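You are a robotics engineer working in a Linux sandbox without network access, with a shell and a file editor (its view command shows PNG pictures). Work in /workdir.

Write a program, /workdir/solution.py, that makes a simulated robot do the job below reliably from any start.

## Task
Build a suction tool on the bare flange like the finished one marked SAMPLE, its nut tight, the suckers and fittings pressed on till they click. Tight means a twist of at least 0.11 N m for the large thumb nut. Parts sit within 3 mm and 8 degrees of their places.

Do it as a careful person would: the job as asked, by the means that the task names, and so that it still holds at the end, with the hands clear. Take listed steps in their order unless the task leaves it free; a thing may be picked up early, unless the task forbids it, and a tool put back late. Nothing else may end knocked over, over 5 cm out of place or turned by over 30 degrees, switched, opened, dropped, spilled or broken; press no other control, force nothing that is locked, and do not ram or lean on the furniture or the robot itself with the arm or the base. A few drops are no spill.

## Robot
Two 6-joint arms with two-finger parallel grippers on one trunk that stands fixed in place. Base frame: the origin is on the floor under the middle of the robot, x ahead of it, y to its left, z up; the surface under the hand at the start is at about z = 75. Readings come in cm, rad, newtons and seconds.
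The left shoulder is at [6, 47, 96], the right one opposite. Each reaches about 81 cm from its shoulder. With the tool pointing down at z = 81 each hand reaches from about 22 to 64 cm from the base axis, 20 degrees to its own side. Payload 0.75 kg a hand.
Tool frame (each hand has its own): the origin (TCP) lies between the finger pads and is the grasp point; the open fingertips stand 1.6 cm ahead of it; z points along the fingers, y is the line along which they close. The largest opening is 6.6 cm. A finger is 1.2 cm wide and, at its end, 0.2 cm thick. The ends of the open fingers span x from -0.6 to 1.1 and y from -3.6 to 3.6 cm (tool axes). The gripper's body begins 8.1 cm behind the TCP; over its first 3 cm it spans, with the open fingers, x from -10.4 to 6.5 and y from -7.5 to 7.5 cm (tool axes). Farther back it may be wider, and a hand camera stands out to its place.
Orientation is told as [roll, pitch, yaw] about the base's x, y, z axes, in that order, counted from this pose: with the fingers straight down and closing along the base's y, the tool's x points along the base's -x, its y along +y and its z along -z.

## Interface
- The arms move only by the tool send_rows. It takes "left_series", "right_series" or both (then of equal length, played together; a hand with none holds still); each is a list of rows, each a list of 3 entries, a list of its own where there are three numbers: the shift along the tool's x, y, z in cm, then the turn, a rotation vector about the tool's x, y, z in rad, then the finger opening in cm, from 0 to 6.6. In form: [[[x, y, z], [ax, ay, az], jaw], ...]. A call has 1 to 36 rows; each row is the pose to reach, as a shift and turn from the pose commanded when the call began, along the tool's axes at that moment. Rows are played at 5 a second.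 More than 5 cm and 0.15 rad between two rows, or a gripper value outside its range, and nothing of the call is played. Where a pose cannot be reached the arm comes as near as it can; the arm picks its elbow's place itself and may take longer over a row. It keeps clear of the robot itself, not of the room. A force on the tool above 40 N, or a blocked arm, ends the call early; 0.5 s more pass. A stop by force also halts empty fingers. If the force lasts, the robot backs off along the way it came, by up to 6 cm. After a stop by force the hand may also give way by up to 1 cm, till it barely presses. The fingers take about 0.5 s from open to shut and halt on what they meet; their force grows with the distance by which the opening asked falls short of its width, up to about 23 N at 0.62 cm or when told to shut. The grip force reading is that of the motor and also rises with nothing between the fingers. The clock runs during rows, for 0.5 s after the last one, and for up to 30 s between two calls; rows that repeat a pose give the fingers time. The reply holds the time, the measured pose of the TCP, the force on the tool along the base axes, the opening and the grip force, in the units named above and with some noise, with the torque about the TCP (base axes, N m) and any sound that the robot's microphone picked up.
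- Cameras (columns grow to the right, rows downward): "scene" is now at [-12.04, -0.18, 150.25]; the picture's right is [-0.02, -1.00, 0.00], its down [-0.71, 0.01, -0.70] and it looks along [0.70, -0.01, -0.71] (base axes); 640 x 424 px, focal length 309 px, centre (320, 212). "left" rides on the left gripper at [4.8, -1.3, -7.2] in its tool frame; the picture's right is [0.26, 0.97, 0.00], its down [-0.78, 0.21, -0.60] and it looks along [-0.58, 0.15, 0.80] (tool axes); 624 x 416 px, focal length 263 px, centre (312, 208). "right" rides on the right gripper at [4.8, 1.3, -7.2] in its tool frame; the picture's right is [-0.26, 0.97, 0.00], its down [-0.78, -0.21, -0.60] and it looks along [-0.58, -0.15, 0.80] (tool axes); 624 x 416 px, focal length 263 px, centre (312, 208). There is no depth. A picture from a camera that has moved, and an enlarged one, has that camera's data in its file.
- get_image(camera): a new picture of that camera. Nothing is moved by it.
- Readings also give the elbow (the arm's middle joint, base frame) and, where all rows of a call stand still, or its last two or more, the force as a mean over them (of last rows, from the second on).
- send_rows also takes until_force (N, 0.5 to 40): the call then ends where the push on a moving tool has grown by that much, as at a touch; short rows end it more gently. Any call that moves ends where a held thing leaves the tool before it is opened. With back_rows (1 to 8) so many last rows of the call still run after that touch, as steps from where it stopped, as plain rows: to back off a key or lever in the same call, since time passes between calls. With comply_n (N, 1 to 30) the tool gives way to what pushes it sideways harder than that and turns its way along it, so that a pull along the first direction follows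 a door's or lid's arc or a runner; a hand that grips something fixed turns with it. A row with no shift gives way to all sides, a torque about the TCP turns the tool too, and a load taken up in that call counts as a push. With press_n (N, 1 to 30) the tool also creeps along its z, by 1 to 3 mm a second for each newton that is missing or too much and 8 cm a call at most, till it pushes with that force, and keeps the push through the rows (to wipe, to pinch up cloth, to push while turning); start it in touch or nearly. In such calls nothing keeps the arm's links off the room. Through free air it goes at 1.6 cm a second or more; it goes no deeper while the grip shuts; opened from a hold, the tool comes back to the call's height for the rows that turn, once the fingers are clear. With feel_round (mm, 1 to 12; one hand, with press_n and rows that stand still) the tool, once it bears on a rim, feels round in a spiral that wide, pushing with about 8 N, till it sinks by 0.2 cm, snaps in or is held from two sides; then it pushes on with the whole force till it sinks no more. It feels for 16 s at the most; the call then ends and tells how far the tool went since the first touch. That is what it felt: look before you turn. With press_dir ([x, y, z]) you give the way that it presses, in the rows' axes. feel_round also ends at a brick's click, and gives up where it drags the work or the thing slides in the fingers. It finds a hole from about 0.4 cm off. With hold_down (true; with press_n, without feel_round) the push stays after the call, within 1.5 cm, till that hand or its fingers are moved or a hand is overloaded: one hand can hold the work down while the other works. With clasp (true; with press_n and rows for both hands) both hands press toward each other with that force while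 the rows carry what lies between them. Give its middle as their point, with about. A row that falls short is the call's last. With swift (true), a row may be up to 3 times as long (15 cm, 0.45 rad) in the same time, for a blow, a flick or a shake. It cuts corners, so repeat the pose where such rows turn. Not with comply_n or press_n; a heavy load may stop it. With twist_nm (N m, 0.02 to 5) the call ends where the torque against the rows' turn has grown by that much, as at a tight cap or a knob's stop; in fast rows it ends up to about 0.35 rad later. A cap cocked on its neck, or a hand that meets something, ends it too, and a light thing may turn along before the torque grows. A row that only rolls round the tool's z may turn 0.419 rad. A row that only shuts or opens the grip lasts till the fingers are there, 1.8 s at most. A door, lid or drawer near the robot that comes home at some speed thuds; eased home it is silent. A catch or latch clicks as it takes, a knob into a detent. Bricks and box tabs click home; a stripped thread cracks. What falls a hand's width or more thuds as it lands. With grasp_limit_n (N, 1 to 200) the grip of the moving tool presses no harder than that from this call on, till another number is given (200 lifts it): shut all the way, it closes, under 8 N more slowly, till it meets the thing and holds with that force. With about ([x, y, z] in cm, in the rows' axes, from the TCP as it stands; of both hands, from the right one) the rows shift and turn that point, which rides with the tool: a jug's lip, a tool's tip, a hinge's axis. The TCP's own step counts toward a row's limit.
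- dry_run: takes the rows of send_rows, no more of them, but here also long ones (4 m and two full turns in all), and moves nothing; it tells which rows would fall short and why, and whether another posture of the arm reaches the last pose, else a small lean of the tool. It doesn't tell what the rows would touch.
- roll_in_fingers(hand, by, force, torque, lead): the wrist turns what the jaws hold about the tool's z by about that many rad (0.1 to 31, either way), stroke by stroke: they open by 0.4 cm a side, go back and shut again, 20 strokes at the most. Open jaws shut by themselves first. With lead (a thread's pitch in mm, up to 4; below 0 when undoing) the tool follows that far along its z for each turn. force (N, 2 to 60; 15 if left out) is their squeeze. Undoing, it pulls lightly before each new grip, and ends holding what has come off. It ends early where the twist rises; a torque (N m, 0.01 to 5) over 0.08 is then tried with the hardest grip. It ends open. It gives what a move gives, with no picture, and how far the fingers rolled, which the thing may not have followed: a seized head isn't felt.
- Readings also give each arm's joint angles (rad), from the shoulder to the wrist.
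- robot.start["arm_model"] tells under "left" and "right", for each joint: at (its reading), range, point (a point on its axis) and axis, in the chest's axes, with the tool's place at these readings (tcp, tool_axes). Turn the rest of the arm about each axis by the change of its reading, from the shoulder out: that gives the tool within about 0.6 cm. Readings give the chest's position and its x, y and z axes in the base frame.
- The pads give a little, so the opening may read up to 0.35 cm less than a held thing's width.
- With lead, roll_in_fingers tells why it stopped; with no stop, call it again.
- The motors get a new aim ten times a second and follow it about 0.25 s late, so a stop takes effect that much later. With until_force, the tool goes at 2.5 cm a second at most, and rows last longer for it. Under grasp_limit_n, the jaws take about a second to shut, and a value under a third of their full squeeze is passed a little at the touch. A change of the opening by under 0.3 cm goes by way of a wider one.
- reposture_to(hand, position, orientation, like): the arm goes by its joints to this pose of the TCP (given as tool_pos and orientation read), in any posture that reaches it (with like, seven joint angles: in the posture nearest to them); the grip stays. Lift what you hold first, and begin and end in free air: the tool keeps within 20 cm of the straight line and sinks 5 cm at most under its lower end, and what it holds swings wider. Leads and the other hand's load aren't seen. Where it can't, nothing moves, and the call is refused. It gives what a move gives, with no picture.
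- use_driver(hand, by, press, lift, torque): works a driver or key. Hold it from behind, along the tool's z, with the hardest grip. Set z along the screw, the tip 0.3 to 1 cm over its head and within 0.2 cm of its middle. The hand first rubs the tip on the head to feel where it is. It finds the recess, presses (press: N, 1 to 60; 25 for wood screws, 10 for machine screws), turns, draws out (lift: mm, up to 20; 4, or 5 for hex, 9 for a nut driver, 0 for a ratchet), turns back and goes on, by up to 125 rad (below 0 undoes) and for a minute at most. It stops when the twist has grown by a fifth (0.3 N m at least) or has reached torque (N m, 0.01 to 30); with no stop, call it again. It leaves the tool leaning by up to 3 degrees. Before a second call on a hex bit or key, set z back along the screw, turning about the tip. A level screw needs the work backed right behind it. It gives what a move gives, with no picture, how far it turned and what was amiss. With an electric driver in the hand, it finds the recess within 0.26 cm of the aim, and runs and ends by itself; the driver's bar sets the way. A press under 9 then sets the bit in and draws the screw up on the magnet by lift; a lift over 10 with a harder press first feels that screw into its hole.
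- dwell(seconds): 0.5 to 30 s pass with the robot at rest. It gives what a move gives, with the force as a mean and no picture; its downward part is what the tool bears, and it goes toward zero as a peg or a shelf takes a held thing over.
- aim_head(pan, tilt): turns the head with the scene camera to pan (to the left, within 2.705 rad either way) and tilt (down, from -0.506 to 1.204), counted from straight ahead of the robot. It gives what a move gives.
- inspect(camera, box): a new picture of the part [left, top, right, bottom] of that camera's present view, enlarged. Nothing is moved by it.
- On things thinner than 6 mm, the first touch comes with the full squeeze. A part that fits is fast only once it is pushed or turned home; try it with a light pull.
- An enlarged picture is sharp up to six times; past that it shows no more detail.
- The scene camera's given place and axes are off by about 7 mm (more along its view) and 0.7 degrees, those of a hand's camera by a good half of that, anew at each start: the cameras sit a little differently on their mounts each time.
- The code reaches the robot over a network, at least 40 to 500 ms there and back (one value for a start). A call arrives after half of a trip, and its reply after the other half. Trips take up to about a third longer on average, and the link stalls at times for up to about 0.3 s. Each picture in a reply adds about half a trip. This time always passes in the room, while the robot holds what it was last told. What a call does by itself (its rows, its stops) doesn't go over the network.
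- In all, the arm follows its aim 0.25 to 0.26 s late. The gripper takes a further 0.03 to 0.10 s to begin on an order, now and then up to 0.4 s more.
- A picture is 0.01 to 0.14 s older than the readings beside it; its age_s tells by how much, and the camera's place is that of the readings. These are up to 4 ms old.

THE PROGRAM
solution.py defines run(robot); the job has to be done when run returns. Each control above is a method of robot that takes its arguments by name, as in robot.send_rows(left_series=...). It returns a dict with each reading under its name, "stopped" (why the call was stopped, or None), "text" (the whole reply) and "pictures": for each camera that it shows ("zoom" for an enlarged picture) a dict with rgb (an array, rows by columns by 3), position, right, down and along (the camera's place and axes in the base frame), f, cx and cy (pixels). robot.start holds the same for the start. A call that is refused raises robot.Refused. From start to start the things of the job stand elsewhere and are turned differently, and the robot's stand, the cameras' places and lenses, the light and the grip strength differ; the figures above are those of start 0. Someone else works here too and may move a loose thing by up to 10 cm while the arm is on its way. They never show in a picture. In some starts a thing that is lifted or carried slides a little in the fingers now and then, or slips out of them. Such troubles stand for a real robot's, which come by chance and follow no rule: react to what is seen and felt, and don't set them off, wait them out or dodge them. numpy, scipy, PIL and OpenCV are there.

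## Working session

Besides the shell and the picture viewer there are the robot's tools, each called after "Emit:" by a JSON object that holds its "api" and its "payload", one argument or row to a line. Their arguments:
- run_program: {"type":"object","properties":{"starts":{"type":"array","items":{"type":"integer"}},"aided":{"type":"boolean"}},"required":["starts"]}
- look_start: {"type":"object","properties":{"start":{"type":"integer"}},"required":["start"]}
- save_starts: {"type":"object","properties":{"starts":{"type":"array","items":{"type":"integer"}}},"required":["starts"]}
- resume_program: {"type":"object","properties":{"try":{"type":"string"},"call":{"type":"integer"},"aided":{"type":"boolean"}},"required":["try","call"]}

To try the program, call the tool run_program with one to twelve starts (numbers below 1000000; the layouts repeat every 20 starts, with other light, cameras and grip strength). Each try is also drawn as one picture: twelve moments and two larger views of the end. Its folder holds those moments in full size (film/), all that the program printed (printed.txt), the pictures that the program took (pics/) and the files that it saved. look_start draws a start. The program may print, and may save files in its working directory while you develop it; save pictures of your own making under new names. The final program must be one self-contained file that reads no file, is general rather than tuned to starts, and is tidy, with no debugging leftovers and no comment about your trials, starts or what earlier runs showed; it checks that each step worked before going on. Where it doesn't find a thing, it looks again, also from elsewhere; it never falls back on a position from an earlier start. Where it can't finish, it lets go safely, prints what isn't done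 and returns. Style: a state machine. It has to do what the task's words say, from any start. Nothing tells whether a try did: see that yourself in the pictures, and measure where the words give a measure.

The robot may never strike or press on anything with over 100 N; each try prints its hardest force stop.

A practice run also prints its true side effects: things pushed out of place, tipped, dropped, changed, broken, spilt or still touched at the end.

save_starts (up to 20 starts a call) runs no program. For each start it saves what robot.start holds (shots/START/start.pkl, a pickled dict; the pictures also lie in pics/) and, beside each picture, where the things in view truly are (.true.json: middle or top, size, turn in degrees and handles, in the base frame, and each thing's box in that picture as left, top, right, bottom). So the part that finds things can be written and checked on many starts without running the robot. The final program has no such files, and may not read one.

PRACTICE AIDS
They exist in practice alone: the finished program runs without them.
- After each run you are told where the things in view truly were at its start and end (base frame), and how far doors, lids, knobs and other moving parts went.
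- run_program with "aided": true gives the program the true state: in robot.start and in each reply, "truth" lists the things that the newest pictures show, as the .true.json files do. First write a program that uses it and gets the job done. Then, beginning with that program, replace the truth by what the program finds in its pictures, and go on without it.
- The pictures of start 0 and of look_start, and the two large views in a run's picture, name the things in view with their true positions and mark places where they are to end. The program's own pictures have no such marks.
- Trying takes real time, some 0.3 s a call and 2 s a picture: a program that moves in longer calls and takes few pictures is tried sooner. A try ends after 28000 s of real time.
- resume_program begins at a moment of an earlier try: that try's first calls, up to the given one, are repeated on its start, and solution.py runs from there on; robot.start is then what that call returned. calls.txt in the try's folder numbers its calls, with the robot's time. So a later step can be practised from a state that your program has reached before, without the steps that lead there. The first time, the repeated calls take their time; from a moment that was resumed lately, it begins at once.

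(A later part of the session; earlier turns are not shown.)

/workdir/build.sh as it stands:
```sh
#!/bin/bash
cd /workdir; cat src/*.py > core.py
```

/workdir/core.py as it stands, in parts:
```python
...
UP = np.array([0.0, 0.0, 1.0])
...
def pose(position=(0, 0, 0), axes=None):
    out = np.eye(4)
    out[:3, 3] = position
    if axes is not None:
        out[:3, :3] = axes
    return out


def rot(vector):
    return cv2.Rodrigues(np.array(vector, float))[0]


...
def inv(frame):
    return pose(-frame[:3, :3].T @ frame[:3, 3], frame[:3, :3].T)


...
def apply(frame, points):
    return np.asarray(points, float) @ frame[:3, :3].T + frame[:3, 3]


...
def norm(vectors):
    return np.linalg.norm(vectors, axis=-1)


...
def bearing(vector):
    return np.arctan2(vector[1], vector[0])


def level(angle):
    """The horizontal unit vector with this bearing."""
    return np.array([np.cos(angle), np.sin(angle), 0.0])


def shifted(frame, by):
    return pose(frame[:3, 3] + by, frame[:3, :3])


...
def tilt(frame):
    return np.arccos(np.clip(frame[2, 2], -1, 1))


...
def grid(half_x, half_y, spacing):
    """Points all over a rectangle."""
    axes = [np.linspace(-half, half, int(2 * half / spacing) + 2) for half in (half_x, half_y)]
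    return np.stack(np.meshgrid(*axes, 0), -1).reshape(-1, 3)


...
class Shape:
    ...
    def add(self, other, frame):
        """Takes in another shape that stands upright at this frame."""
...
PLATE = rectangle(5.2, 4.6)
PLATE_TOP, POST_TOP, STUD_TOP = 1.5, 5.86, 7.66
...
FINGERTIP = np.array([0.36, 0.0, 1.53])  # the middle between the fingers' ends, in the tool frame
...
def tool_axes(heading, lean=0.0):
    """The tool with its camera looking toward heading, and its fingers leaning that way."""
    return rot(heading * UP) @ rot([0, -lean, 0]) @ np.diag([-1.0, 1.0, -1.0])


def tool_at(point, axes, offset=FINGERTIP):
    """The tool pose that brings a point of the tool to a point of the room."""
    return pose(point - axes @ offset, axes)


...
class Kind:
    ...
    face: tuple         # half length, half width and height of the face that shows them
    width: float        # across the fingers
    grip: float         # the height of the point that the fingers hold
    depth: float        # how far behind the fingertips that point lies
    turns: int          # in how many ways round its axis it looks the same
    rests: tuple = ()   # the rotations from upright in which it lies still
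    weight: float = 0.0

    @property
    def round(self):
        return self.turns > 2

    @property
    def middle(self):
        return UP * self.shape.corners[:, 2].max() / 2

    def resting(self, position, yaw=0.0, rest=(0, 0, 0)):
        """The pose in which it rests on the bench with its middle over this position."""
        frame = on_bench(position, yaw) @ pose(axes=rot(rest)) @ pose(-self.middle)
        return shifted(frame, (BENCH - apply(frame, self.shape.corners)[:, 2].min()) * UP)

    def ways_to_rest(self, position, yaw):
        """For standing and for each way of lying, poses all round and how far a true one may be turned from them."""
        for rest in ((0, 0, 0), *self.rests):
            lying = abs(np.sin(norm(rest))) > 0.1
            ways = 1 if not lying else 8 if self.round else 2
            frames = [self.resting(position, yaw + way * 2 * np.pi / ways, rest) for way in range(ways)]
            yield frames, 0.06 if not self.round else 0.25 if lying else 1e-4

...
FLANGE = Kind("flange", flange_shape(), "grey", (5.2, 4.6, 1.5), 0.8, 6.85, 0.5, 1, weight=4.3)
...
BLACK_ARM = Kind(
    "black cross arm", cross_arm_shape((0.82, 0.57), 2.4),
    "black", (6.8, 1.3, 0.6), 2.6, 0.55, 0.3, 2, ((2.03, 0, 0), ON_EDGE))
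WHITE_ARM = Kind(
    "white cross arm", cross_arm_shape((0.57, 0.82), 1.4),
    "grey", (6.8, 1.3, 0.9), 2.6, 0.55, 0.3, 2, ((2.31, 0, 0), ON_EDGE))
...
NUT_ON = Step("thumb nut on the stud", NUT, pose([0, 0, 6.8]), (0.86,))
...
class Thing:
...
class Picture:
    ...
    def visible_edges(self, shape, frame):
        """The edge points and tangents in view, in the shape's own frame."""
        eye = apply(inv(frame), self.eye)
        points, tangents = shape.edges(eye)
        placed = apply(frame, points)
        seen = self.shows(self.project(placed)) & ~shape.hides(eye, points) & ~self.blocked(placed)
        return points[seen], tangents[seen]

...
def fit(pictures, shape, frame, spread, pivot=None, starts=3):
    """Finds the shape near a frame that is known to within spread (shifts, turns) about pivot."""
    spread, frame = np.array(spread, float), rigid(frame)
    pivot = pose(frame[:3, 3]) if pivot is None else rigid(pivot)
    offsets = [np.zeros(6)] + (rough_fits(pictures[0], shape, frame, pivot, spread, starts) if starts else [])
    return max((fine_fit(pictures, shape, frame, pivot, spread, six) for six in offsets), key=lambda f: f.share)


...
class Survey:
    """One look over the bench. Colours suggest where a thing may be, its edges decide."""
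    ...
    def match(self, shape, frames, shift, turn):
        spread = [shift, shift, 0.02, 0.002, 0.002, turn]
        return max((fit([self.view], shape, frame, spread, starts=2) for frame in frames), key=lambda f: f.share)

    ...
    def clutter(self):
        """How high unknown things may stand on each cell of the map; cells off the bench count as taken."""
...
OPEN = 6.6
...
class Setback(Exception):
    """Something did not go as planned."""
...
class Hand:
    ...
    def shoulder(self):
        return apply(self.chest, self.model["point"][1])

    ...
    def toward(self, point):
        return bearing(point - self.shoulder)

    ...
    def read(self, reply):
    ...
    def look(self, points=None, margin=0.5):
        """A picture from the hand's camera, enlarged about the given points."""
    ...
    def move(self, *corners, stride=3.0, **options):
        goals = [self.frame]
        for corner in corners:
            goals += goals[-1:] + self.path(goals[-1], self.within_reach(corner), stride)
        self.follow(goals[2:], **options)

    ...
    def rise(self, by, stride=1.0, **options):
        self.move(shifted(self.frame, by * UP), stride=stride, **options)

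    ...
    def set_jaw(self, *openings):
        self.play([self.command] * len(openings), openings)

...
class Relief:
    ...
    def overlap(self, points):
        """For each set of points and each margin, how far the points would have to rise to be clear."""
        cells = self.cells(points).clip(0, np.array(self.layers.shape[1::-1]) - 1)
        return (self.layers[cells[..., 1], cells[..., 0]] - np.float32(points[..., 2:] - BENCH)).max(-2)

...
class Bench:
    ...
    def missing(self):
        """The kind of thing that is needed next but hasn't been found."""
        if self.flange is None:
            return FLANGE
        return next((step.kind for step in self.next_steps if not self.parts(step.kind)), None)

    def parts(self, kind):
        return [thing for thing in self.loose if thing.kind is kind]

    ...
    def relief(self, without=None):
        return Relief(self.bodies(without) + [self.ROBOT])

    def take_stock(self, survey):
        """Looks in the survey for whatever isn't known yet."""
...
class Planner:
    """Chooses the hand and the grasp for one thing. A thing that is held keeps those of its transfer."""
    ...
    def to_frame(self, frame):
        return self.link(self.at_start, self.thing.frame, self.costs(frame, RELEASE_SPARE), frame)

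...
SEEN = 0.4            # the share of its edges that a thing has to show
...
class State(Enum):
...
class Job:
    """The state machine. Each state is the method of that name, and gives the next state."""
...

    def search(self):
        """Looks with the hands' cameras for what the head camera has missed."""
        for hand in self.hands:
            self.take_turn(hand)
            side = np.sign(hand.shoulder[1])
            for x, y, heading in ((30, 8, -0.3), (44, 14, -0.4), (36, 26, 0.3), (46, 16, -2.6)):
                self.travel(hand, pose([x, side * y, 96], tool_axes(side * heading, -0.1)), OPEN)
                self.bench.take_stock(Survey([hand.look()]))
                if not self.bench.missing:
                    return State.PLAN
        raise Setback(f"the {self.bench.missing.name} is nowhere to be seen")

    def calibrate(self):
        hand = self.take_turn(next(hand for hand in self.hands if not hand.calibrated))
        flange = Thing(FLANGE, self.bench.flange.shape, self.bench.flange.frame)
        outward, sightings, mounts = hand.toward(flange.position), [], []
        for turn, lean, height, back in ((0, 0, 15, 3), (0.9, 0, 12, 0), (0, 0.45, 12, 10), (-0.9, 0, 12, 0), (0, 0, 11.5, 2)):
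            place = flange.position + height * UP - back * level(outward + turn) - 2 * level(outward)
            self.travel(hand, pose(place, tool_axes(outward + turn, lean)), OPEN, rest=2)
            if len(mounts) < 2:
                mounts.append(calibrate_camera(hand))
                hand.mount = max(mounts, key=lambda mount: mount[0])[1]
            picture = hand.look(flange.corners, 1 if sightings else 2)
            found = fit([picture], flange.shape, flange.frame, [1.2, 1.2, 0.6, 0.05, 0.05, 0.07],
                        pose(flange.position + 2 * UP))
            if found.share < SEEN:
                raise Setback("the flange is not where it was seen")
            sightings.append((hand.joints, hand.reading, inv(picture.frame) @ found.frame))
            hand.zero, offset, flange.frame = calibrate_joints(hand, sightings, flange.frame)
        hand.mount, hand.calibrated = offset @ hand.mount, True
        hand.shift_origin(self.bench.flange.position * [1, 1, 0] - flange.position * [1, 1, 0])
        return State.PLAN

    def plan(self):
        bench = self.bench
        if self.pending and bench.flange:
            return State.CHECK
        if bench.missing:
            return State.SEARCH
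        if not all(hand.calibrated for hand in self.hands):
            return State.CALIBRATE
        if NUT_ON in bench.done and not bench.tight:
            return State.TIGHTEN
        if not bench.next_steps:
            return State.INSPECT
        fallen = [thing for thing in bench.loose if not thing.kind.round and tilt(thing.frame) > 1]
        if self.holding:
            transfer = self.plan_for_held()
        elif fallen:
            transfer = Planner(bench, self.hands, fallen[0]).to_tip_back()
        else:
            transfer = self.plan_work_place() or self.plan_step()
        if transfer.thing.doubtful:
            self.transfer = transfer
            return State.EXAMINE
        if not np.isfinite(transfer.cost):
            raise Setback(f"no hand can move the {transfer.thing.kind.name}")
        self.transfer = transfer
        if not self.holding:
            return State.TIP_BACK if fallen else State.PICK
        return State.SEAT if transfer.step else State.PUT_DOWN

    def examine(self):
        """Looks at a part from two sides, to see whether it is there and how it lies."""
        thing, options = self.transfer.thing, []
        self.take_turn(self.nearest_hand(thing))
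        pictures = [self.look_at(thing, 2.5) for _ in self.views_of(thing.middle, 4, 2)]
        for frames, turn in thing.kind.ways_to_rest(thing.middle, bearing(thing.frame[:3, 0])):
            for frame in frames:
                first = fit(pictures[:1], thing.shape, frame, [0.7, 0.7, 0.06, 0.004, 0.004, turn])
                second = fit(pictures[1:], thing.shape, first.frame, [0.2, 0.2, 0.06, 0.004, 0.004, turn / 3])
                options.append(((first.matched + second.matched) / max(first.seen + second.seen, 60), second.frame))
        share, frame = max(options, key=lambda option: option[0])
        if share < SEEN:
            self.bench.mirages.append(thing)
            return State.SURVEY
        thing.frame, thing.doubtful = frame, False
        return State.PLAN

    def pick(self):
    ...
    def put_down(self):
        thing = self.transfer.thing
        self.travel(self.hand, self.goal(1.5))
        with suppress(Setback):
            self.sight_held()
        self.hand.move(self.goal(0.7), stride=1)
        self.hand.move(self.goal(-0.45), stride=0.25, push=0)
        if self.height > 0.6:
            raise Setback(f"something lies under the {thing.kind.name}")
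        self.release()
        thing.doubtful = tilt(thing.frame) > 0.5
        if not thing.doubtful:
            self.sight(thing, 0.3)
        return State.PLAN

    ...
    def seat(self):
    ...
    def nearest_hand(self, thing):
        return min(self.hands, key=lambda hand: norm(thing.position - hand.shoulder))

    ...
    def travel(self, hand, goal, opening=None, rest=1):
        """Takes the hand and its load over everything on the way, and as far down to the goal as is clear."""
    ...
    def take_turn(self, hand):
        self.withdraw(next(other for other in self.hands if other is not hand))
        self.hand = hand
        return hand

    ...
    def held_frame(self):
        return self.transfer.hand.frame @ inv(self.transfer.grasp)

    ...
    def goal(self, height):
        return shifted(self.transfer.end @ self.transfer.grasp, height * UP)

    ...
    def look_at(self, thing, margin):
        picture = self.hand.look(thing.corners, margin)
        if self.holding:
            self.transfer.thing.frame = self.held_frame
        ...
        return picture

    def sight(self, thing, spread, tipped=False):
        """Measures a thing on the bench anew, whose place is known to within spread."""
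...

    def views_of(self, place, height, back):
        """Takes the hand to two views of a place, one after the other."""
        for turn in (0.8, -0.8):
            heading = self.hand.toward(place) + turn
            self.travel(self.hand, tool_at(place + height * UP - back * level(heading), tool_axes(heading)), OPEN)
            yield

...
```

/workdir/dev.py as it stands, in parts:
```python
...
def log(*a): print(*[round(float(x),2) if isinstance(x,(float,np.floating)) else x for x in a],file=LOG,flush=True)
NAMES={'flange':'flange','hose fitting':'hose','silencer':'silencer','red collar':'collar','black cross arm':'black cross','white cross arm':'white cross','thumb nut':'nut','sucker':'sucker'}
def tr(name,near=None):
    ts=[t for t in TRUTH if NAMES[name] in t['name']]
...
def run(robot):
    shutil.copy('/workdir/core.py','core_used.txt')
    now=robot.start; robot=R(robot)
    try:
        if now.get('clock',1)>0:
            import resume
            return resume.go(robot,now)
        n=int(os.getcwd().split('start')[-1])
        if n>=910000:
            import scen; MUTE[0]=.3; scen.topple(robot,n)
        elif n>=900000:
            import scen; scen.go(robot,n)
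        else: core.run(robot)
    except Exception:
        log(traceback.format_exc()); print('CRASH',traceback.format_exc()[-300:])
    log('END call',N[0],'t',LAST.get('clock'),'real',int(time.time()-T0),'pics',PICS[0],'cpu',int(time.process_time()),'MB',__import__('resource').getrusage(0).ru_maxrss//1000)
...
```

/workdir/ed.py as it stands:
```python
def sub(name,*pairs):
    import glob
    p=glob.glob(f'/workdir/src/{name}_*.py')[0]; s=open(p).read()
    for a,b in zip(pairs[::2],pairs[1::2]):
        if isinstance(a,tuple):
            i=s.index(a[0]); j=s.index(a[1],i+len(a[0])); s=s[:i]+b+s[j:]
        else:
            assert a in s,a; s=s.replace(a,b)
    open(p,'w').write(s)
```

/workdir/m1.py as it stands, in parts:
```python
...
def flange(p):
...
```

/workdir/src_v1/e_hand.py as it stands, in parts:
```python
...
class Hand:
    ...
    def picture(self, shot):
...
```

```bash
cd /workdir && python3 - <<'E'
from ed import sub
sub('g',('''    def search(self):''','''    def calibrate(self)'''),'''    def search(self):
        """Looks with the hands' cameras for what the head camera has missed: over the bench, then at the flange."""
        bench = self.bench
        for hand in self.hands:
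            self.take_turn(hand)
            side = np.sign(hand.shoulder[1])
            for x, y, heading in ((30, 8, -0.3), (44, 14, -0.4), (36, 26, 0.3), (46, 16, -2.6)):
                self.travel(hand, pose([x, side * y, 96], tool_axes(side * heading, -0.1)), OPEN)
                bench.take_stock(Survey([hand.look()]))
                if not bench.missing:
                    return State.PLAN
        if bench.flange and self.take_turn(self.nearest_hand(bench.flange)).calibrated:
            for _ in self.views_of(bench.flange.position, 11.5, 5, (0.8, -0.8, -2.3, 2.3)):
                bench.search_flange(self.sight(bench.flange, 1.2))
                if not bench.missing:
                    return State.PLAN
        raise Setback(f"the {bench.missing.name} is nowhere to be seen")

''',
('''        thing, options = self.transfer.thing, []''','''        if share < SEEN:
            self.bench.mirages'''),'''        thing = self.transfer.thing
        self.take_turn(self.nearest_hand(thing))
        pictures = [self.look_at(thing, 2.5) for _ in self.views_of(thing.middle, 4, 2)]
        pictures.sort(key=lambda picture: -len(picture.visible_edges(thing.shape, thing.frame)[0]))
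        share, frame = self.bench.best_rest(thing, pictures)
''',
'''    def views_of(self, place, height, back):
        """Takes the hand to two views of a place, one after the other."""
        for turn in (0.8, -0.8):''','''    def views_of(self, place, height, back, turns=(0.8, -0.8)):
        """Takes the hand to several views of a place, one after the other."""
        for turn in turns:''',
'''        if bench.missing:
            return State.SEARCH
        if not all(hand.calibrated for hand in self.hands):
            return State.CALIBRATE
        if NUT_ON in bench.done and not bench.tight:
            return State.TIGHTEN
''','''        if NUT_ON in bench.done and bench.flange and not bench.tight:
            return State.TIGHTEN
        if bench.missing:
            return State.SEARCH
        if not all(hand.calibrated for hand in self.hands):
            return State.CALIBRATE
''')
sub('f','''    @property
    def flange_kind(self):''','''    def gap_to_plate(self, point):
        """How far a point lies beside the flange's plate, seen from above; less than zero over it."""
        return (abs(apply(inv(self.flange.frame), point)[:2]) - PLATE[0]).max()

    def rests_near(self, kind, place, yaw):
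        """Poses in which a part may rest at a place, on the bench or on the flange, each with its spread."""
        gap = self.gap_to_plate(place)
        for frames, turn in kind.ways_to_rest(place, yaw):
            for frame in frames:
                yield shifted(frame, PLATE_TOP * (gap < 0) * UP), np.array([0.7, 0.7, 0.06, 0.004, 0.004, turn])
                if abs(gap) < kind.face[0]:
                    yield shifted(frame, UP), np.array([0.7, 0.7, 0.6, 0.15, 0.15, max(turn, 0.12)])

    def search_flange(self, picture):
        """Looks for the missing part on the flange's plate and close around it."""
        kind, fits = self.missing, []
        picture.blockers.append((self.flange.shape, self.flange.frame))
        for place in apply(self.flange.frame, grid(*PLATE[0] + 1, 2.6)):
            for yaw in [0] if kind.round else np.arange(8) * np.pi / 8:
                fits += [fit([picture], kind.shape, frame, spread, pose(apply(frame, kind.middle)), 1)
                         for frame, spread in self.rests_near(kind, place, yaw) if kind.round or tilt(frame) < 0.5]
        for found in sorted(fits, key=lambda one: -one.matched * one.share):
            thing = Thing(kind, kind.shape, found.frame, True)
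            if found.share > 0.5 and all(norm(thing.middle - other.middle) > 1.2 for other in self.mirages):
                self.loose.append(thing)
                return

    def best_rest(self, thing, pictures):
        """The pose of a part that matches two pictures best, after the share of its edges that match."""
        rests = [(thing.frame, np.array([0.5, 0.5, 0.06, 0.004, 0.004, 0.06])),
                 *self.rests_near(thing.kind, thing.middle, bearing(thing.frame[:3, 0]))]
        options = []
        for frame, spread in rests:
            first = fit(pictures[:1], thing.shape, frame, spread)
            second = fit(pictures[1:], thing.shape, first.frame, np.maximum(spread / 3, [0, 0, 0.06, 0, 0, 0]))
            share = (first.matched + second.matched) / max(first.seen + second.seen, 60)
            options.append((share - 0.5 * spread[3], second.frame))
        return max(options, key=lambda option: option[0])

    @property
    def flange_kind(self):''')
E
./build.sh; cat >> scen.py <<'E'

def truth_of(kind,near):
    return min([t for t in TRUTH if NAMES[kind.name] in t['name']],key=lambda t:norm(np.array(t['centre'])-near),default=None)
def fallen(robot,n):
    """topples the cross arms again and again"""
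    rng=np.random.default_rng(n); j=Job(robot); plan=Job.plan; left=[5]; core.PATIENCE=250
    def myplan(j):
        st=plan(j); b=j.bench
        if st is not State.PICK: return st
        if not left[0]: return State.FINISH
        left[0]-=1; ts=b.parts([BLACK_ARM,WHITE_ARM][left[0]%2])
        if not ts: log('PRINT',N[0],'LOST ARM'); return State.FINISH
        t=ts[0]; k=t.kind; p=Planner(b,j.hands,t); rel=b.relief(t); best=None
        for _ in range(400):
            at=np.array([rng.uniform(32,48),rng.uniform(-28,28),75]); h=j.hands[int(at[1]<0)]
            f=k.resting(at,h.toward(at)+rng.uniform(-.4,.4)); pts=apply(f,grid(7,3.5,1))
            if rel.overlap(pts)[0]<0 and b.clutter.overlap(pts)[0]<0:
                x=Planner(b,[h],t).to_frame(f)
                if x.cost<12: best=x; break
        if best is None: log('PRINT',N[0],'no room'); return State.PLAN
        j.transfer=best; j.pick(); j.travel(h,j.goal(14)); f=h.frame; tip=apply(f,FINGERTIP); ax=j.held_frame[:3,0]
        ax=ax*np.sign(ax@level(h.toward(tip)))*rng.choice([1,-1]); g=tool_at(tip,rot(ax*rng.uniform(1.2,1.5))@f[:3,:3])
        h.move(g); j.travel(h,shifted(g,-7.5*UP)); h.set_jaw(4,6.6,6.6); j.holding=False; h.load=0
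        h.move(shifted(h.frame,-3*h.frame[:3,2]+UP)); h.rise(8); h.move(tool_at(apply(h.frame,FINGERTIP),f[:3,:3])); h.look(); h.set_jaw(6.6)
        log('PRINT',N[0],'DROP',tr(k.name))
        j.setbacks=1; return State.SURVEY
    Job.plan=myplan; j.run()
def over(robot,n):
    """drops parts over the flange"""
    rng=np.random.default_rng(n); j=Job(robot); seat=Job.seat; seen=set()
    def myseat(j):
        b=j.bench; k=j.transfer.thing.kind
        if len(b.done) in seen: return seat(j)
        seen.add(len(b.done))
        if rng.random()<.5: return seat(j)
        h=j.hand; d=(b.flange.position-j.transfer.end[:3,3])*[1,1,0]+rng.uniform(2.5,6)*level(rng.uniform(0,6.3))
        j.travel(h,shifted(j.goal(3),d)); h.set_jaw(6.6,6.6,6.6); h.look(); h.set_jaw(6.6)
        t=truth_of(k,j.held_frame[:3,3]*[1,1,0]+[0,0,72])
        log('PRINT',N[0],'DROP',k.name,t and (t['foot_top_z'][0],t['tilt'],round(b.gap_to_plate(np.array(t['centre'])-truth_of(FLANGE,0)['centre']+b.flange.position),1)))
        raise Setback('dropped')
    Job.seat=myseat; j.run()
E
python3 - <<'E'
s=open('/workdir/dev.py').read()
s=s.replace("        if n>=910000:","        if n>=930000:\n            import scen; scen.over(robot,n)\n        elif n>=920000:\n            import scen; scen.fallen(robot,n)\n        elif n>=910000:")
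open('/workdir/dev.py','w').write(s)
E
python3 -c "import core"
```

```text
(no output)
```

Emit:
{"api": "run_program", "payload": {
  "starts": [920001,920004,930002,930005,930008,930009],
  "aided": true
}}

```text
start 920001: the program ran to its end; ended at 913 s after 420 calls; force stops 0; side effects: none; picture: runs/026_start920001/film.png
truly, at the start (base frame, cm): bare tool flange middle [38.6, -0.3, 78.9], turned 17.0 degrees; red collar middle [37.0, 12.3, 76.2], turned -177.0 degrees; black cross arm middle [44.1, 14.6, 76.6], turned 101.0 degrees; white cross arm middle [23.9, 1.8, 76.1], turned -110.0 degrees; large thumb nut middle [29.4, -21.3, 75.7], turned 166.0 degrees; black hose fitting middle [38.3, -28.0, 76.2], turned -63.0 degrees; brass silencer middle [26.2, -27.1, 76.3], turned -22.0 degrees; blue sucker middle [33.5, 18.5, 76.1], turned 143.0 degrees; blue sucker middle [32.0, 11.1, 76.1], turned -174.0 degrees; blue sucker middle [24.8, -13.6, 76.1], turned -31.0 degrees; blue sucker middle [32.5, -16.4, 76.1], turned 20.0 degrees; small wooden holder middle [39.5, -17.0, 75.5], turned -90.0 degrees; short test block middle [50.0, -25.0, 78.7], turned -93.0 degrees; middle test block middle [58.0, -23.5, 79.5], turned -88.0 degrees; power switch middle [59.2, -33.2, 79.8], turned to 20.0 degrees (shut 0.0, open 20.0); down button middle [58.7, -37.7, 79.8], slid to -0.0 (shut 0.0, open 0.3)
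truly, at the end (base frame, cm): bare tool flange middle [38.6, -0.3, 78.9], turned 17.0 degrees; red collar middle [37.0, 12.3, 76.2], turned -177.0 degrees; black cross arm middle [44.1, 14.6, 76.6], turned 101.0 degrees; white cross arm middle [57.8, -6.3, 76.3], turned 168.0 degrees; large thumb nut middle [29.4, -21.3, 75.7], turned 166.0 degrees; black hose fitting middle [38.3, -28.0, 76.2], turned -63.0 degrees; brass silencer middle [26.2, -27.1, 76.3], turned -22.0 degrees; blue sucker middle [33.5, 18.5, 76.1], turned 143.0 degrees; blue sucker middle [32.0, 11.1, 76.1], turned -174.0 degrees; blue sucker middle [24.8, -13.6, 76.1], turned -31.0 degrees; blue sucker middle [32.5, -16.4, 76.1], turned 20.0 degrees; short test block middle [50.0, -25.0, 78.7], turned -93.0 degrees; usb stick middle [46.4, -56.7, 75.4], turned -20.0 degrees; speed dial middle [59.2, -45.3, 80.4], turned to 70.0 degrees (shut 0.0, open 70.0); down button middle [58.7, -37.7, 79.8], slid to -0.0 (shut 0.0, open 0.3); probe button middle [59.1, -41.0, 79.8], slid to -0.0 (shut 0.0, open 0.3)
truly, parts that move: power switch turns from 0 (shut) to 20 (open) degrees: 20 at the start, 20 to 20 on the way, 20 at the end; down button slides from 0 (shut) to 3 (open) mm: -0 at the start, -0 to -0 on the way, -0 at the end; speed dial turns from 0 (shut) to 70 (open) degrees: 70 at the start, 70 to 70 on the way, 70 at the end; probe button slides from 0 (shut) to 3 (open) mm: -0 at the start, -0 to -0 on the way, -0 at the end; parts scale tare button slides from 0 (shut) to 2 (open) mm: -0 at the start, -0 to -0 on the way, -0 at the end

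start 920004: the program ran to its end; ended at 161 s after 92 calls; force stops 0; side effects: none; picture: runs/026_start920004/film.png
truly, at the start (base frame, cm): bare tool flange middle [41.3, 5.1, 78.9], turned 36.0 degrees; red collar middle [33.9, 17.7, 76.2], turned -5.0 degrees; black cross arm middle [29.4, 33.1, 76.6], turned 138.0 degrees; white cross arm middle [25.8, -15.2, 76.1], turned -97.0 degrees; large thumb nut middle [22.9, 0.6, 75.7], turned 164.0 degrees; black hose fitting middle [23.0, 20.9, 76.2], turned -40.0 degrees; blue sucker middle [45.4, 18.5, 76.1], turned 166.0 degrees; blue sucker middle [27.7, 21.7, 76.1], turned 84.0 degrees; blue sucker middle [21.8, 6.2, 76.1], turned 24.0 degrees; blue sucker middle [33.2, -5.3, 76.1], turned 161.0 degrees; small wooden holder middle [39.5, -7.0, 75.5], turned -90.0 degrees; short test block middle [50.0, -15.0, 78.7], turned -93.0 degrees; middle test block middle [58.0, -13.5, 79.5], turned -88.0 degrees; plastic cup middle [73.0, 28.0, 80.0], turned -90.0 degrees; lid middle [78.0, 37.0, 96.0], turned -90.0 degrees; power switch middle [59.2, -23.2, 79.8], turned to 20.0 degrees (shut 0.0, open 20.0)
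truly, at the end (base frame, cm): bare tool flange middle [41.3, 5.1, 78.9], turned 36.0 degrees; red collar middle [33.9, 17.7, 76.2], turned -5.0 degrees; black cross arm middle [31.2, 30.4, 81.8], turned -109.0 degrees; white cross arm middle [35.7, -23.6, 76.1], turned 18.0 degrees; large thumb nut middle [22.9, 0.6, 75.7], turned 164.0 degrees; black hose fitting middle [23.0, 20.9, 76.2], turned -40.0 degrees; blue sucker middle [45.4, 18.5, 76.1], turned 166.0 degrees; blue sucker middle [27.7, 21.7, 76.1], turned 84.0 degrees; blue sucker middle [21.8, 6.2, 76.1], turned 24.0 degrees; blue sucker middle [33.2, -5.3, 76.1], turned 161.0 degrees; usb stick middle [46.4, -46.7, 75.4], turned -20.0 degrees; speed dial middle [59.2, -35.3, 80.4], turned to 70.0 degrees (shut 0.0, open 70.0); probe button middle [59.1, -31.0, 79.8], slid to -0.0 (shut 0.0, open 0.3); down button middle [58.7, -27.7, 79.8], slid to -0.0 (shut 0.0, open 0.3); cycle button middle [62.0, -30.7, 79.8], slid to -0.0 (shut 0.0, open 0.3); short test block middle [50.0, -15.0, 78.7], turned -93.0 degrees
truly, parts that move: power switch turns from 0 (shut) to 20 (open) degrees: 20 at the start, 20 to 20 on the way, 20 at the end; down button slides from 0 (shut) to 3 (open) mm: -0 at the start, -0 to -0 on the way, -0 at the end; speed dial turns from 0 (shut) to 70 (open) degrees: 70 at the start, 70 to 70 on the way, 70 at the end; probe button slides from 0 (shut) to 3 (open) mm: -0 at the start, -0 to -0 on the way, -0 at the end; cycle button slides from 0 (shut) to 3 (open) mm: -0 at the start, -0 to -0 on the way, -0 at the end; parts scale tare button slides from 0 (shut) to 2 (open) mm: -0 at the start, -0 to -0 on the way, -0 at the end; emergency stop slides from 0 (shut) to 7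 (open) mm: 0 at the start, 0 to 0 on the way, 0 at the end

start 930002: the program ran to its end; ended at 953 s after 521 calls; force stops 0; side effects: none; picture: runs/026_start930002/film.png
truly, at the start (base frame, cm): bare tool flange middle [43.0, 8.6, 78.9], turned -88.0 degrees; red collar middle [29.9, 10.0, 76.2], turned -12.0 degrees; black cross arm middle [36.7, 26.5, 76.6], turned 178.0 degrees; white cross arm middle [34.4, -2.5, 76.1], turned -82.0 degrees; large thumb nut middle [28.5, -6.6, 75.7], turned 151.0 degrees; black hose fitting middle [44.5, -1.3, 76.2], turned 12.0 degrees; brass silencer middle [34.5, 11.7, 76.3], turned -170.0 degrees; blue sucker middle [24.7, 15.2, 76.1], turned -80.0 degrees; blue sucker middle [32.5, 16.1, 76.1], turned 3.0 degrees; blue sucker middle [37.1, -15.2, 76.1], turned -98.0 degrees; blue sucker middle [32.7, -23.5, 76.1], turned 67.0 degrees; small wooden holder middle [44.5, -12.0, 75.5], turned -90.0 degrees; short test block middle [55.0, -20.0, 78.7], turned -93.0 degrees; middle test block middle [63.0, -18.5, 79.5], turned -88.0 degrees; power switch middle [64.2, -28.2, 79.8], turned to 20.0 degrees (shut 0.0, open 20.0); down button middle [63.7, -32.7, 79.8], slid to -0.0 (shut 0.0, open 0.3)
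truly, at the end (base frame, cm): bare tool flange middle [31.5, -5.4, 78.9], turned -88.0 degrees; red collar middle [31.4, -5.4, 77.8], turned 69.0 degrees; black cross arm middle [23.6, -8.3, 76.3], turned 92.0 degrees; white cross arm middle [43.4, 19.2, 76.1], turned -24.0 degrees; large thumb nut middle [44.2, -1.0, 75.7], turned 166.0 degrees; black hose fitting middle [28.3, -2.0, 77.1], turned 83.0 degrees; brass silencer middle [28.6, -9.2, 77.1], turned -121.0 degrees; blue sucker middle [24.7, 15.2, 76.1], turned -80.0 degrees; blue sucker middle [32.5, 16.1, 76.1], turned 3.0 degrees; blue sucker middle [37.1, -15.2, 76.1], turned -98.0 degrees; blue sucker middle [32.7, -23.5, 76.1], turned 67.0 degrees; usb stick middle [51.4, -51.7, 75.4], turned -20.0 degrees; speed dial middle [64.2, -40.3, 80.4], turned to 70.0 degrees (shut 0.0, open 70.0); probe button middle [64.1, -36.0, 79.8], slid to -0.0 (shut 0.0, open 0.3); short test block middle [55.0, -20.0, 78.7], turned -93.0 degrees; down button middle [63.7, -32.7, 79.8], slid to -0.0 (shut 0.0, open 0.3)
truly, parts that move: power switch turns from 0 (shut) to 20 (open) degrees: 20 at the start, 20 to 20 on the way, 20 at the end; down button slides from 0 (shut) to 3 (open) mm: -0 at the start, -0 to -0 on the way, -0 at the end; speed dial turns from 0 (shut) to 70 (open) degrees: 70 at the start, 70 to 70 on the way, 70 at the end; probe button slides from 0 (shut) to 3 (open) mm: -0 at the start, -0 to -0 on the way, -0 at the end; parts scale tare button slides from 0 (shut) to 2 (open) mm: -0 at the start, -0 to -0 on the way, -0 at the end

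start 930005: the program ran to its end; ended at 686 s after 370 calls; force stops 0; side effects: none; picture: runs/026_start930005/film.png
truly, at the start (base frame, cm): bare tool flange middle [45.0, 1.0, 78.9], turned 100.0 degrees; red collar middle [35.0, -22.4, 76.2], turned 17.0 degrees; black cross arm middle [40.8, 21.9, 76.6], turned 108.0 degrees; white cross arm middle [33.8, -29.2, 76.1], turned 1.0 degrees; large thumb nut middle [29.6, -18.1, 75.7], turned 150.0 degrees; black hose fitting middle [38.5, -15.6, 76.2], turned 77.0 degrees; brass silencer middle [24.7, -8.2, 76.3], turned -106.0 degrees; blue sucker middle [27.9, 21.3, 76.1], turned -105.0 degrees; blue sucker middle [31.1, -9.9, 76.1], turned -44.0 degrees; blue sucker middle [28.9, 4.2, 76.1], turned 138.0 degrees; blue sucker middle [24.7, -15.5, 76.1], turned -79.0 degrees; small wooden holder middle [44.5, -17.0, 75.5], turned -90.0 degrees; short test block middle [55.0, -25.0, 78.7], turned -93.0 degrees; middle test block middle [63.0, -23.5, 79.5], turned -88.0 degrees; power switch middle [64.2, -33.2, 79.8], turned to 20.0 degrees (shut 0.0, open 20.0); down button middle [63.8, -37.7, 79.8], slid to -0.0 (shut 0.0, open 0.3)
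truly, at the end (base frame, cm): bare tool flange middle [38.0, 0.8, 78.9], turned 100.0 degrees; red collar middle [38.0, 0.8, 77.8], turned 27.0 degrees; black cross arm middle [38.0, 0.8, 80.6], turned 100.0 degrees; white cross arm middle [42.8, 0.1, 78.5], turned -150.0 degrees; large thumb nut middle [29.6, -18.1, 75.7], turned 150.0 degrees; black hose fitting middle [41.6, -2.2, 77.1], turned -126.0 degrees; brass silencer middle [40.3, 4.9, 77.1], turned -81.0 degrees; blue sucker middle [27.9, 21.3, 76.1], turned -105.0 degrees; blue sucker middle [31.1, -9.9, 76.1], turned -44.0 degrees; blue sucker middle [28.9, 4.2, 76.1], turned 138.0 degrees; blue sucker middle [24.7, -15.5, 76.1], turned -79.0 degrees; usb stick middle [51.4, -56.7, 75.4], turned -20.0 degrees; short test block middle [55.0, -25.0, 78.7], turned -93.0 degrees; small wooden holder middle [44.5, -17.0, 75.5], turned -90.0 degrees; down button middle [63.8, -37.7, 79.8], slid to -0.0 (shut 0.0, open 0.3); probe button middle [64.1, -41.0, 79.8], slid to -0.0 (shut 0.0, open 0.3)
truly, parts that move: power switch turns from 0 (shut) to 20 (open) degrees: 20 at the start, 20 to 20 on the way, 20 at the end; down button slides from 0 (shut) to 3 (open) mm: -0 at the start, -0 to -0 on the way, -0 at the end; speed dial turns from 0 (shut) to 70 (open) degrees: 70 at the start, 70 to 70 on the way, 70 at the end; parts scale tare button slides from 0 (shut) to 2 (open) mm: -0 at the start, -0 to -0 on the way, -0 at the end; probe button slides from 0 (shut) to 3 (open) mm: -0 at the start, -0 to -0 on the way, -0 at the end

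start 930008: the program ran to its end; ended at 1513 s after 590 calls; force stops 0; side effects: st collar on the floor; picture: runs/026_start930008/film.png
truly, at the start (base frame, cm): bare tool flange middle [44.5, 0.3, 78.9], turned -92.0 degrees; red collar middle [49.2, 9.2, 76.2], turned -90.0 degrees; black cross arm middle [34.1, 21.2, 76.6], turned 7.0 degrees; white cross arm middle [34.9, -11.9, 76.1], turned 91.0 degrees; large thumb nut middle [42.2, -27.6, 75.7], turned 8.0 degrees; black hose fitting middle [41.4, 9.3, 76.2], turned -1.0 degrees; brass silencer middle [51.6, -5.6, 76.3], turned -177.0 degrees; blue sucker middle [52.4, 17.4, 76.1], turned 79.0 degrees; blue sucker middle [35.1, 2.5, 76.1], turned -169.0 degrees; blue sucker middle [33.5, 10.7, 76.1], turned -21.0 degrees; blue sucker middle [35.9, -24.9, 76.1], turned -78.0 degrees; short test block middle [60.0, -30.0, 78.7], turned -93.0 degrees; small wooden holder middle [49.5, -22.0, 75.5], turned -90.0 degrees; middle test block middle [68.0, -28.5, 79.5], turned -88.0 degrees; power switch middle [69.2, -38.2, 79.8], turned to 20.0 degrees (shut 0.0, open 20.0); down button middle [68.8, -42.7, 79.8], slid to -0.0 (shut 0.0, open 0.3)
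truly, at the end (base frame, cm): bare tool flange middle [34.8, 1.3, 78.9], turned -94.0 degrees; black cross arm middle [34.1, 21.2, 76.6], turned 7.0 degrees; white cross arm middle [41.9, -14.7, 76.1], turned 45.0 degrees; large thumb nut middle [42.2, -27.6, 75.7], turned 8.0 degrees; black hose fitting middle [32.1, 5.2, 77.1], turned -6.0 degrees; brass silencer middle [31.5, -2.0, 77.1], turned 164.0 degrees; blue sucker middle [52.4, 17.4, 76.1], turned 79.0 degrees; blue sucker middle [39.2, -8.8, 76.1], turned 176.0 degrees; blue sucker middle [33.5, 10.7, 76.1], turned -21.0 degrees; blue sucker middle [35.9, -24.9, 76.1], turned -78.0 degrees; small wooden holder middle [49.5, -22.0, 75.5], turned -90.0 degrees; short test block middle [60.0, -30.0, 78.7], turned -93.0 degrees; usb stick middle [56.4, -61.7, 75.4], turned -20.0 degrees
truly, parts that move: power switch turns from 0 (shut) to 20 (open) degrees: 20 at the start, 20 to 20 on the way, 20 at the end; down button slides from 0 (shut) to 3 (open) mm: -0 at the start, -0 to -0 on the way, -0 at the end; parts scale tare button slides from 0 (shut) to 2 (open) mm: -0 at the start, -0 to -0 on the way, -0 at the end; probe button slides from 0 (shut) to 3 (open) mm: -0 at the start, -0 to -0 on the way, -0 at the end

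start 930009: the program ran to its end; ended at 1366 s after 560 calls; force stops 0; side effects: none; picture: runs/026_start930009/film.png
truly, at the start (base frame, cm): bare tool flange middle [35.1, 9.3, 78.9], turned -170.0 degrees; red collar middle [22.9, 6.9, 76.2], turned 55.0 degrees; black cross arm middle [48.8, 4.1, 76.6], turned -96.0 degrees; white cross arm middle [29.3, -14.1, 76.1], turned -63.0 degrees; large thumb nut middle [25.0, 16.0, 75.7], turned 144.0 degrees; black hose fitting middle [22.0, -2.6, 76.2], turned -3.0 degrees; brass silencer middle [27.0, -24.2, 76.3], turned -163.0 degrees; blue sucker middle [30.1, 31.2, 76.1], turned -21.0 degrees; blue sucker middle [39.3, 20.5, 76.1], turned -160.0 degrees; blue sucker middle [35.2, -0.5, 76.1], turned 90.0 degrees; blue sucker middle [33.7, 19.3, 76.1], turned 56.0 degrees; small wooden holder middle [39.5, -12.0, 75.5], turned -90.0 degrees; short test block middle [50.0, -20.0, 78.7], turned -93.0 degrees; middle test block middle [58.0, -18.5, 79.5], turned -88.0 degrees; lid middle [78.0, 32.0, 96.0], turned -90.0 degrees; plastic cup middle [73.0, 23.0, 80.0], turned -90.0 degrees
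truly, at the end (base frame, cm): bare tool flange middle [30.8, 0.4, 78.9], turned -166.0 degrees; red collar middle [30.8, 0.4, 77.8], turned 167.0 degrees; black cross arm middle [32.1, -5.8, 77.0], turned -166.0 degrees; white cross arm middle [28.9, -14.3, 76.1], turned -58.0 degrees; large thumb nut middle [25.0, 16.0, 75.7], turned 144.0 degrees; black hose fitting middle [33.6, 4.1, 77.1], turned -40.0 degrees; brass silencer middle [26.6, 2.4, 77.1], turned 148.0 degrees; blue sucker middle [30.1, 31.2, 76.1], turned -21.0 degrees; blue sucker middle [39.3, 20.5, 76.1], turned -160.0 degrees; blue sucker middle [33.9, -10.1, 76.1], turned 71.0 degrees; blue sucker middle [33.7, 19.3, 76.1], turned 56.0 degrees; usb stick middle [46.4, -51.7, 75.4], turned -20.0 degrees; speed dial middle [59.2, -40.3, 80.4], turned to 70.0 degrees (shut 0.0, open 70.0); probe button middle [59.1, -36.0, 79.8], slid to -0.0 (shut 0.0, open 0.3); down button middle [58.8, -32.7, 79.8], slid to -0.0 (shut 0.0, open 0.3); short test block middle [50.0, -20.0, 78.7], turned -93.0 degrees
truly, parts that move: power switch turns from 0 (shut) to 20 (open) degrees: 20 at the start, 20 to 20 on the way, 20 at the end; speed dial turns from 0 (shut) to 70 (open) degrees: 70 at the start, 70 to 70 on the way, 70 at the end; probe button slides from 0 (shut) to 3 (open) mm: -0 at the start, -0 to -0 on the way, -0 at the end; down button slides from 0 (shut) to 3 (open) mm: -0 at the start, -0 to -0 on the way, -0 at the end; parts scale tare button slides from 0 (shut) to 2 (open) mm: -0 at the start, -0 to -0 on the way, -0 at the end
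```

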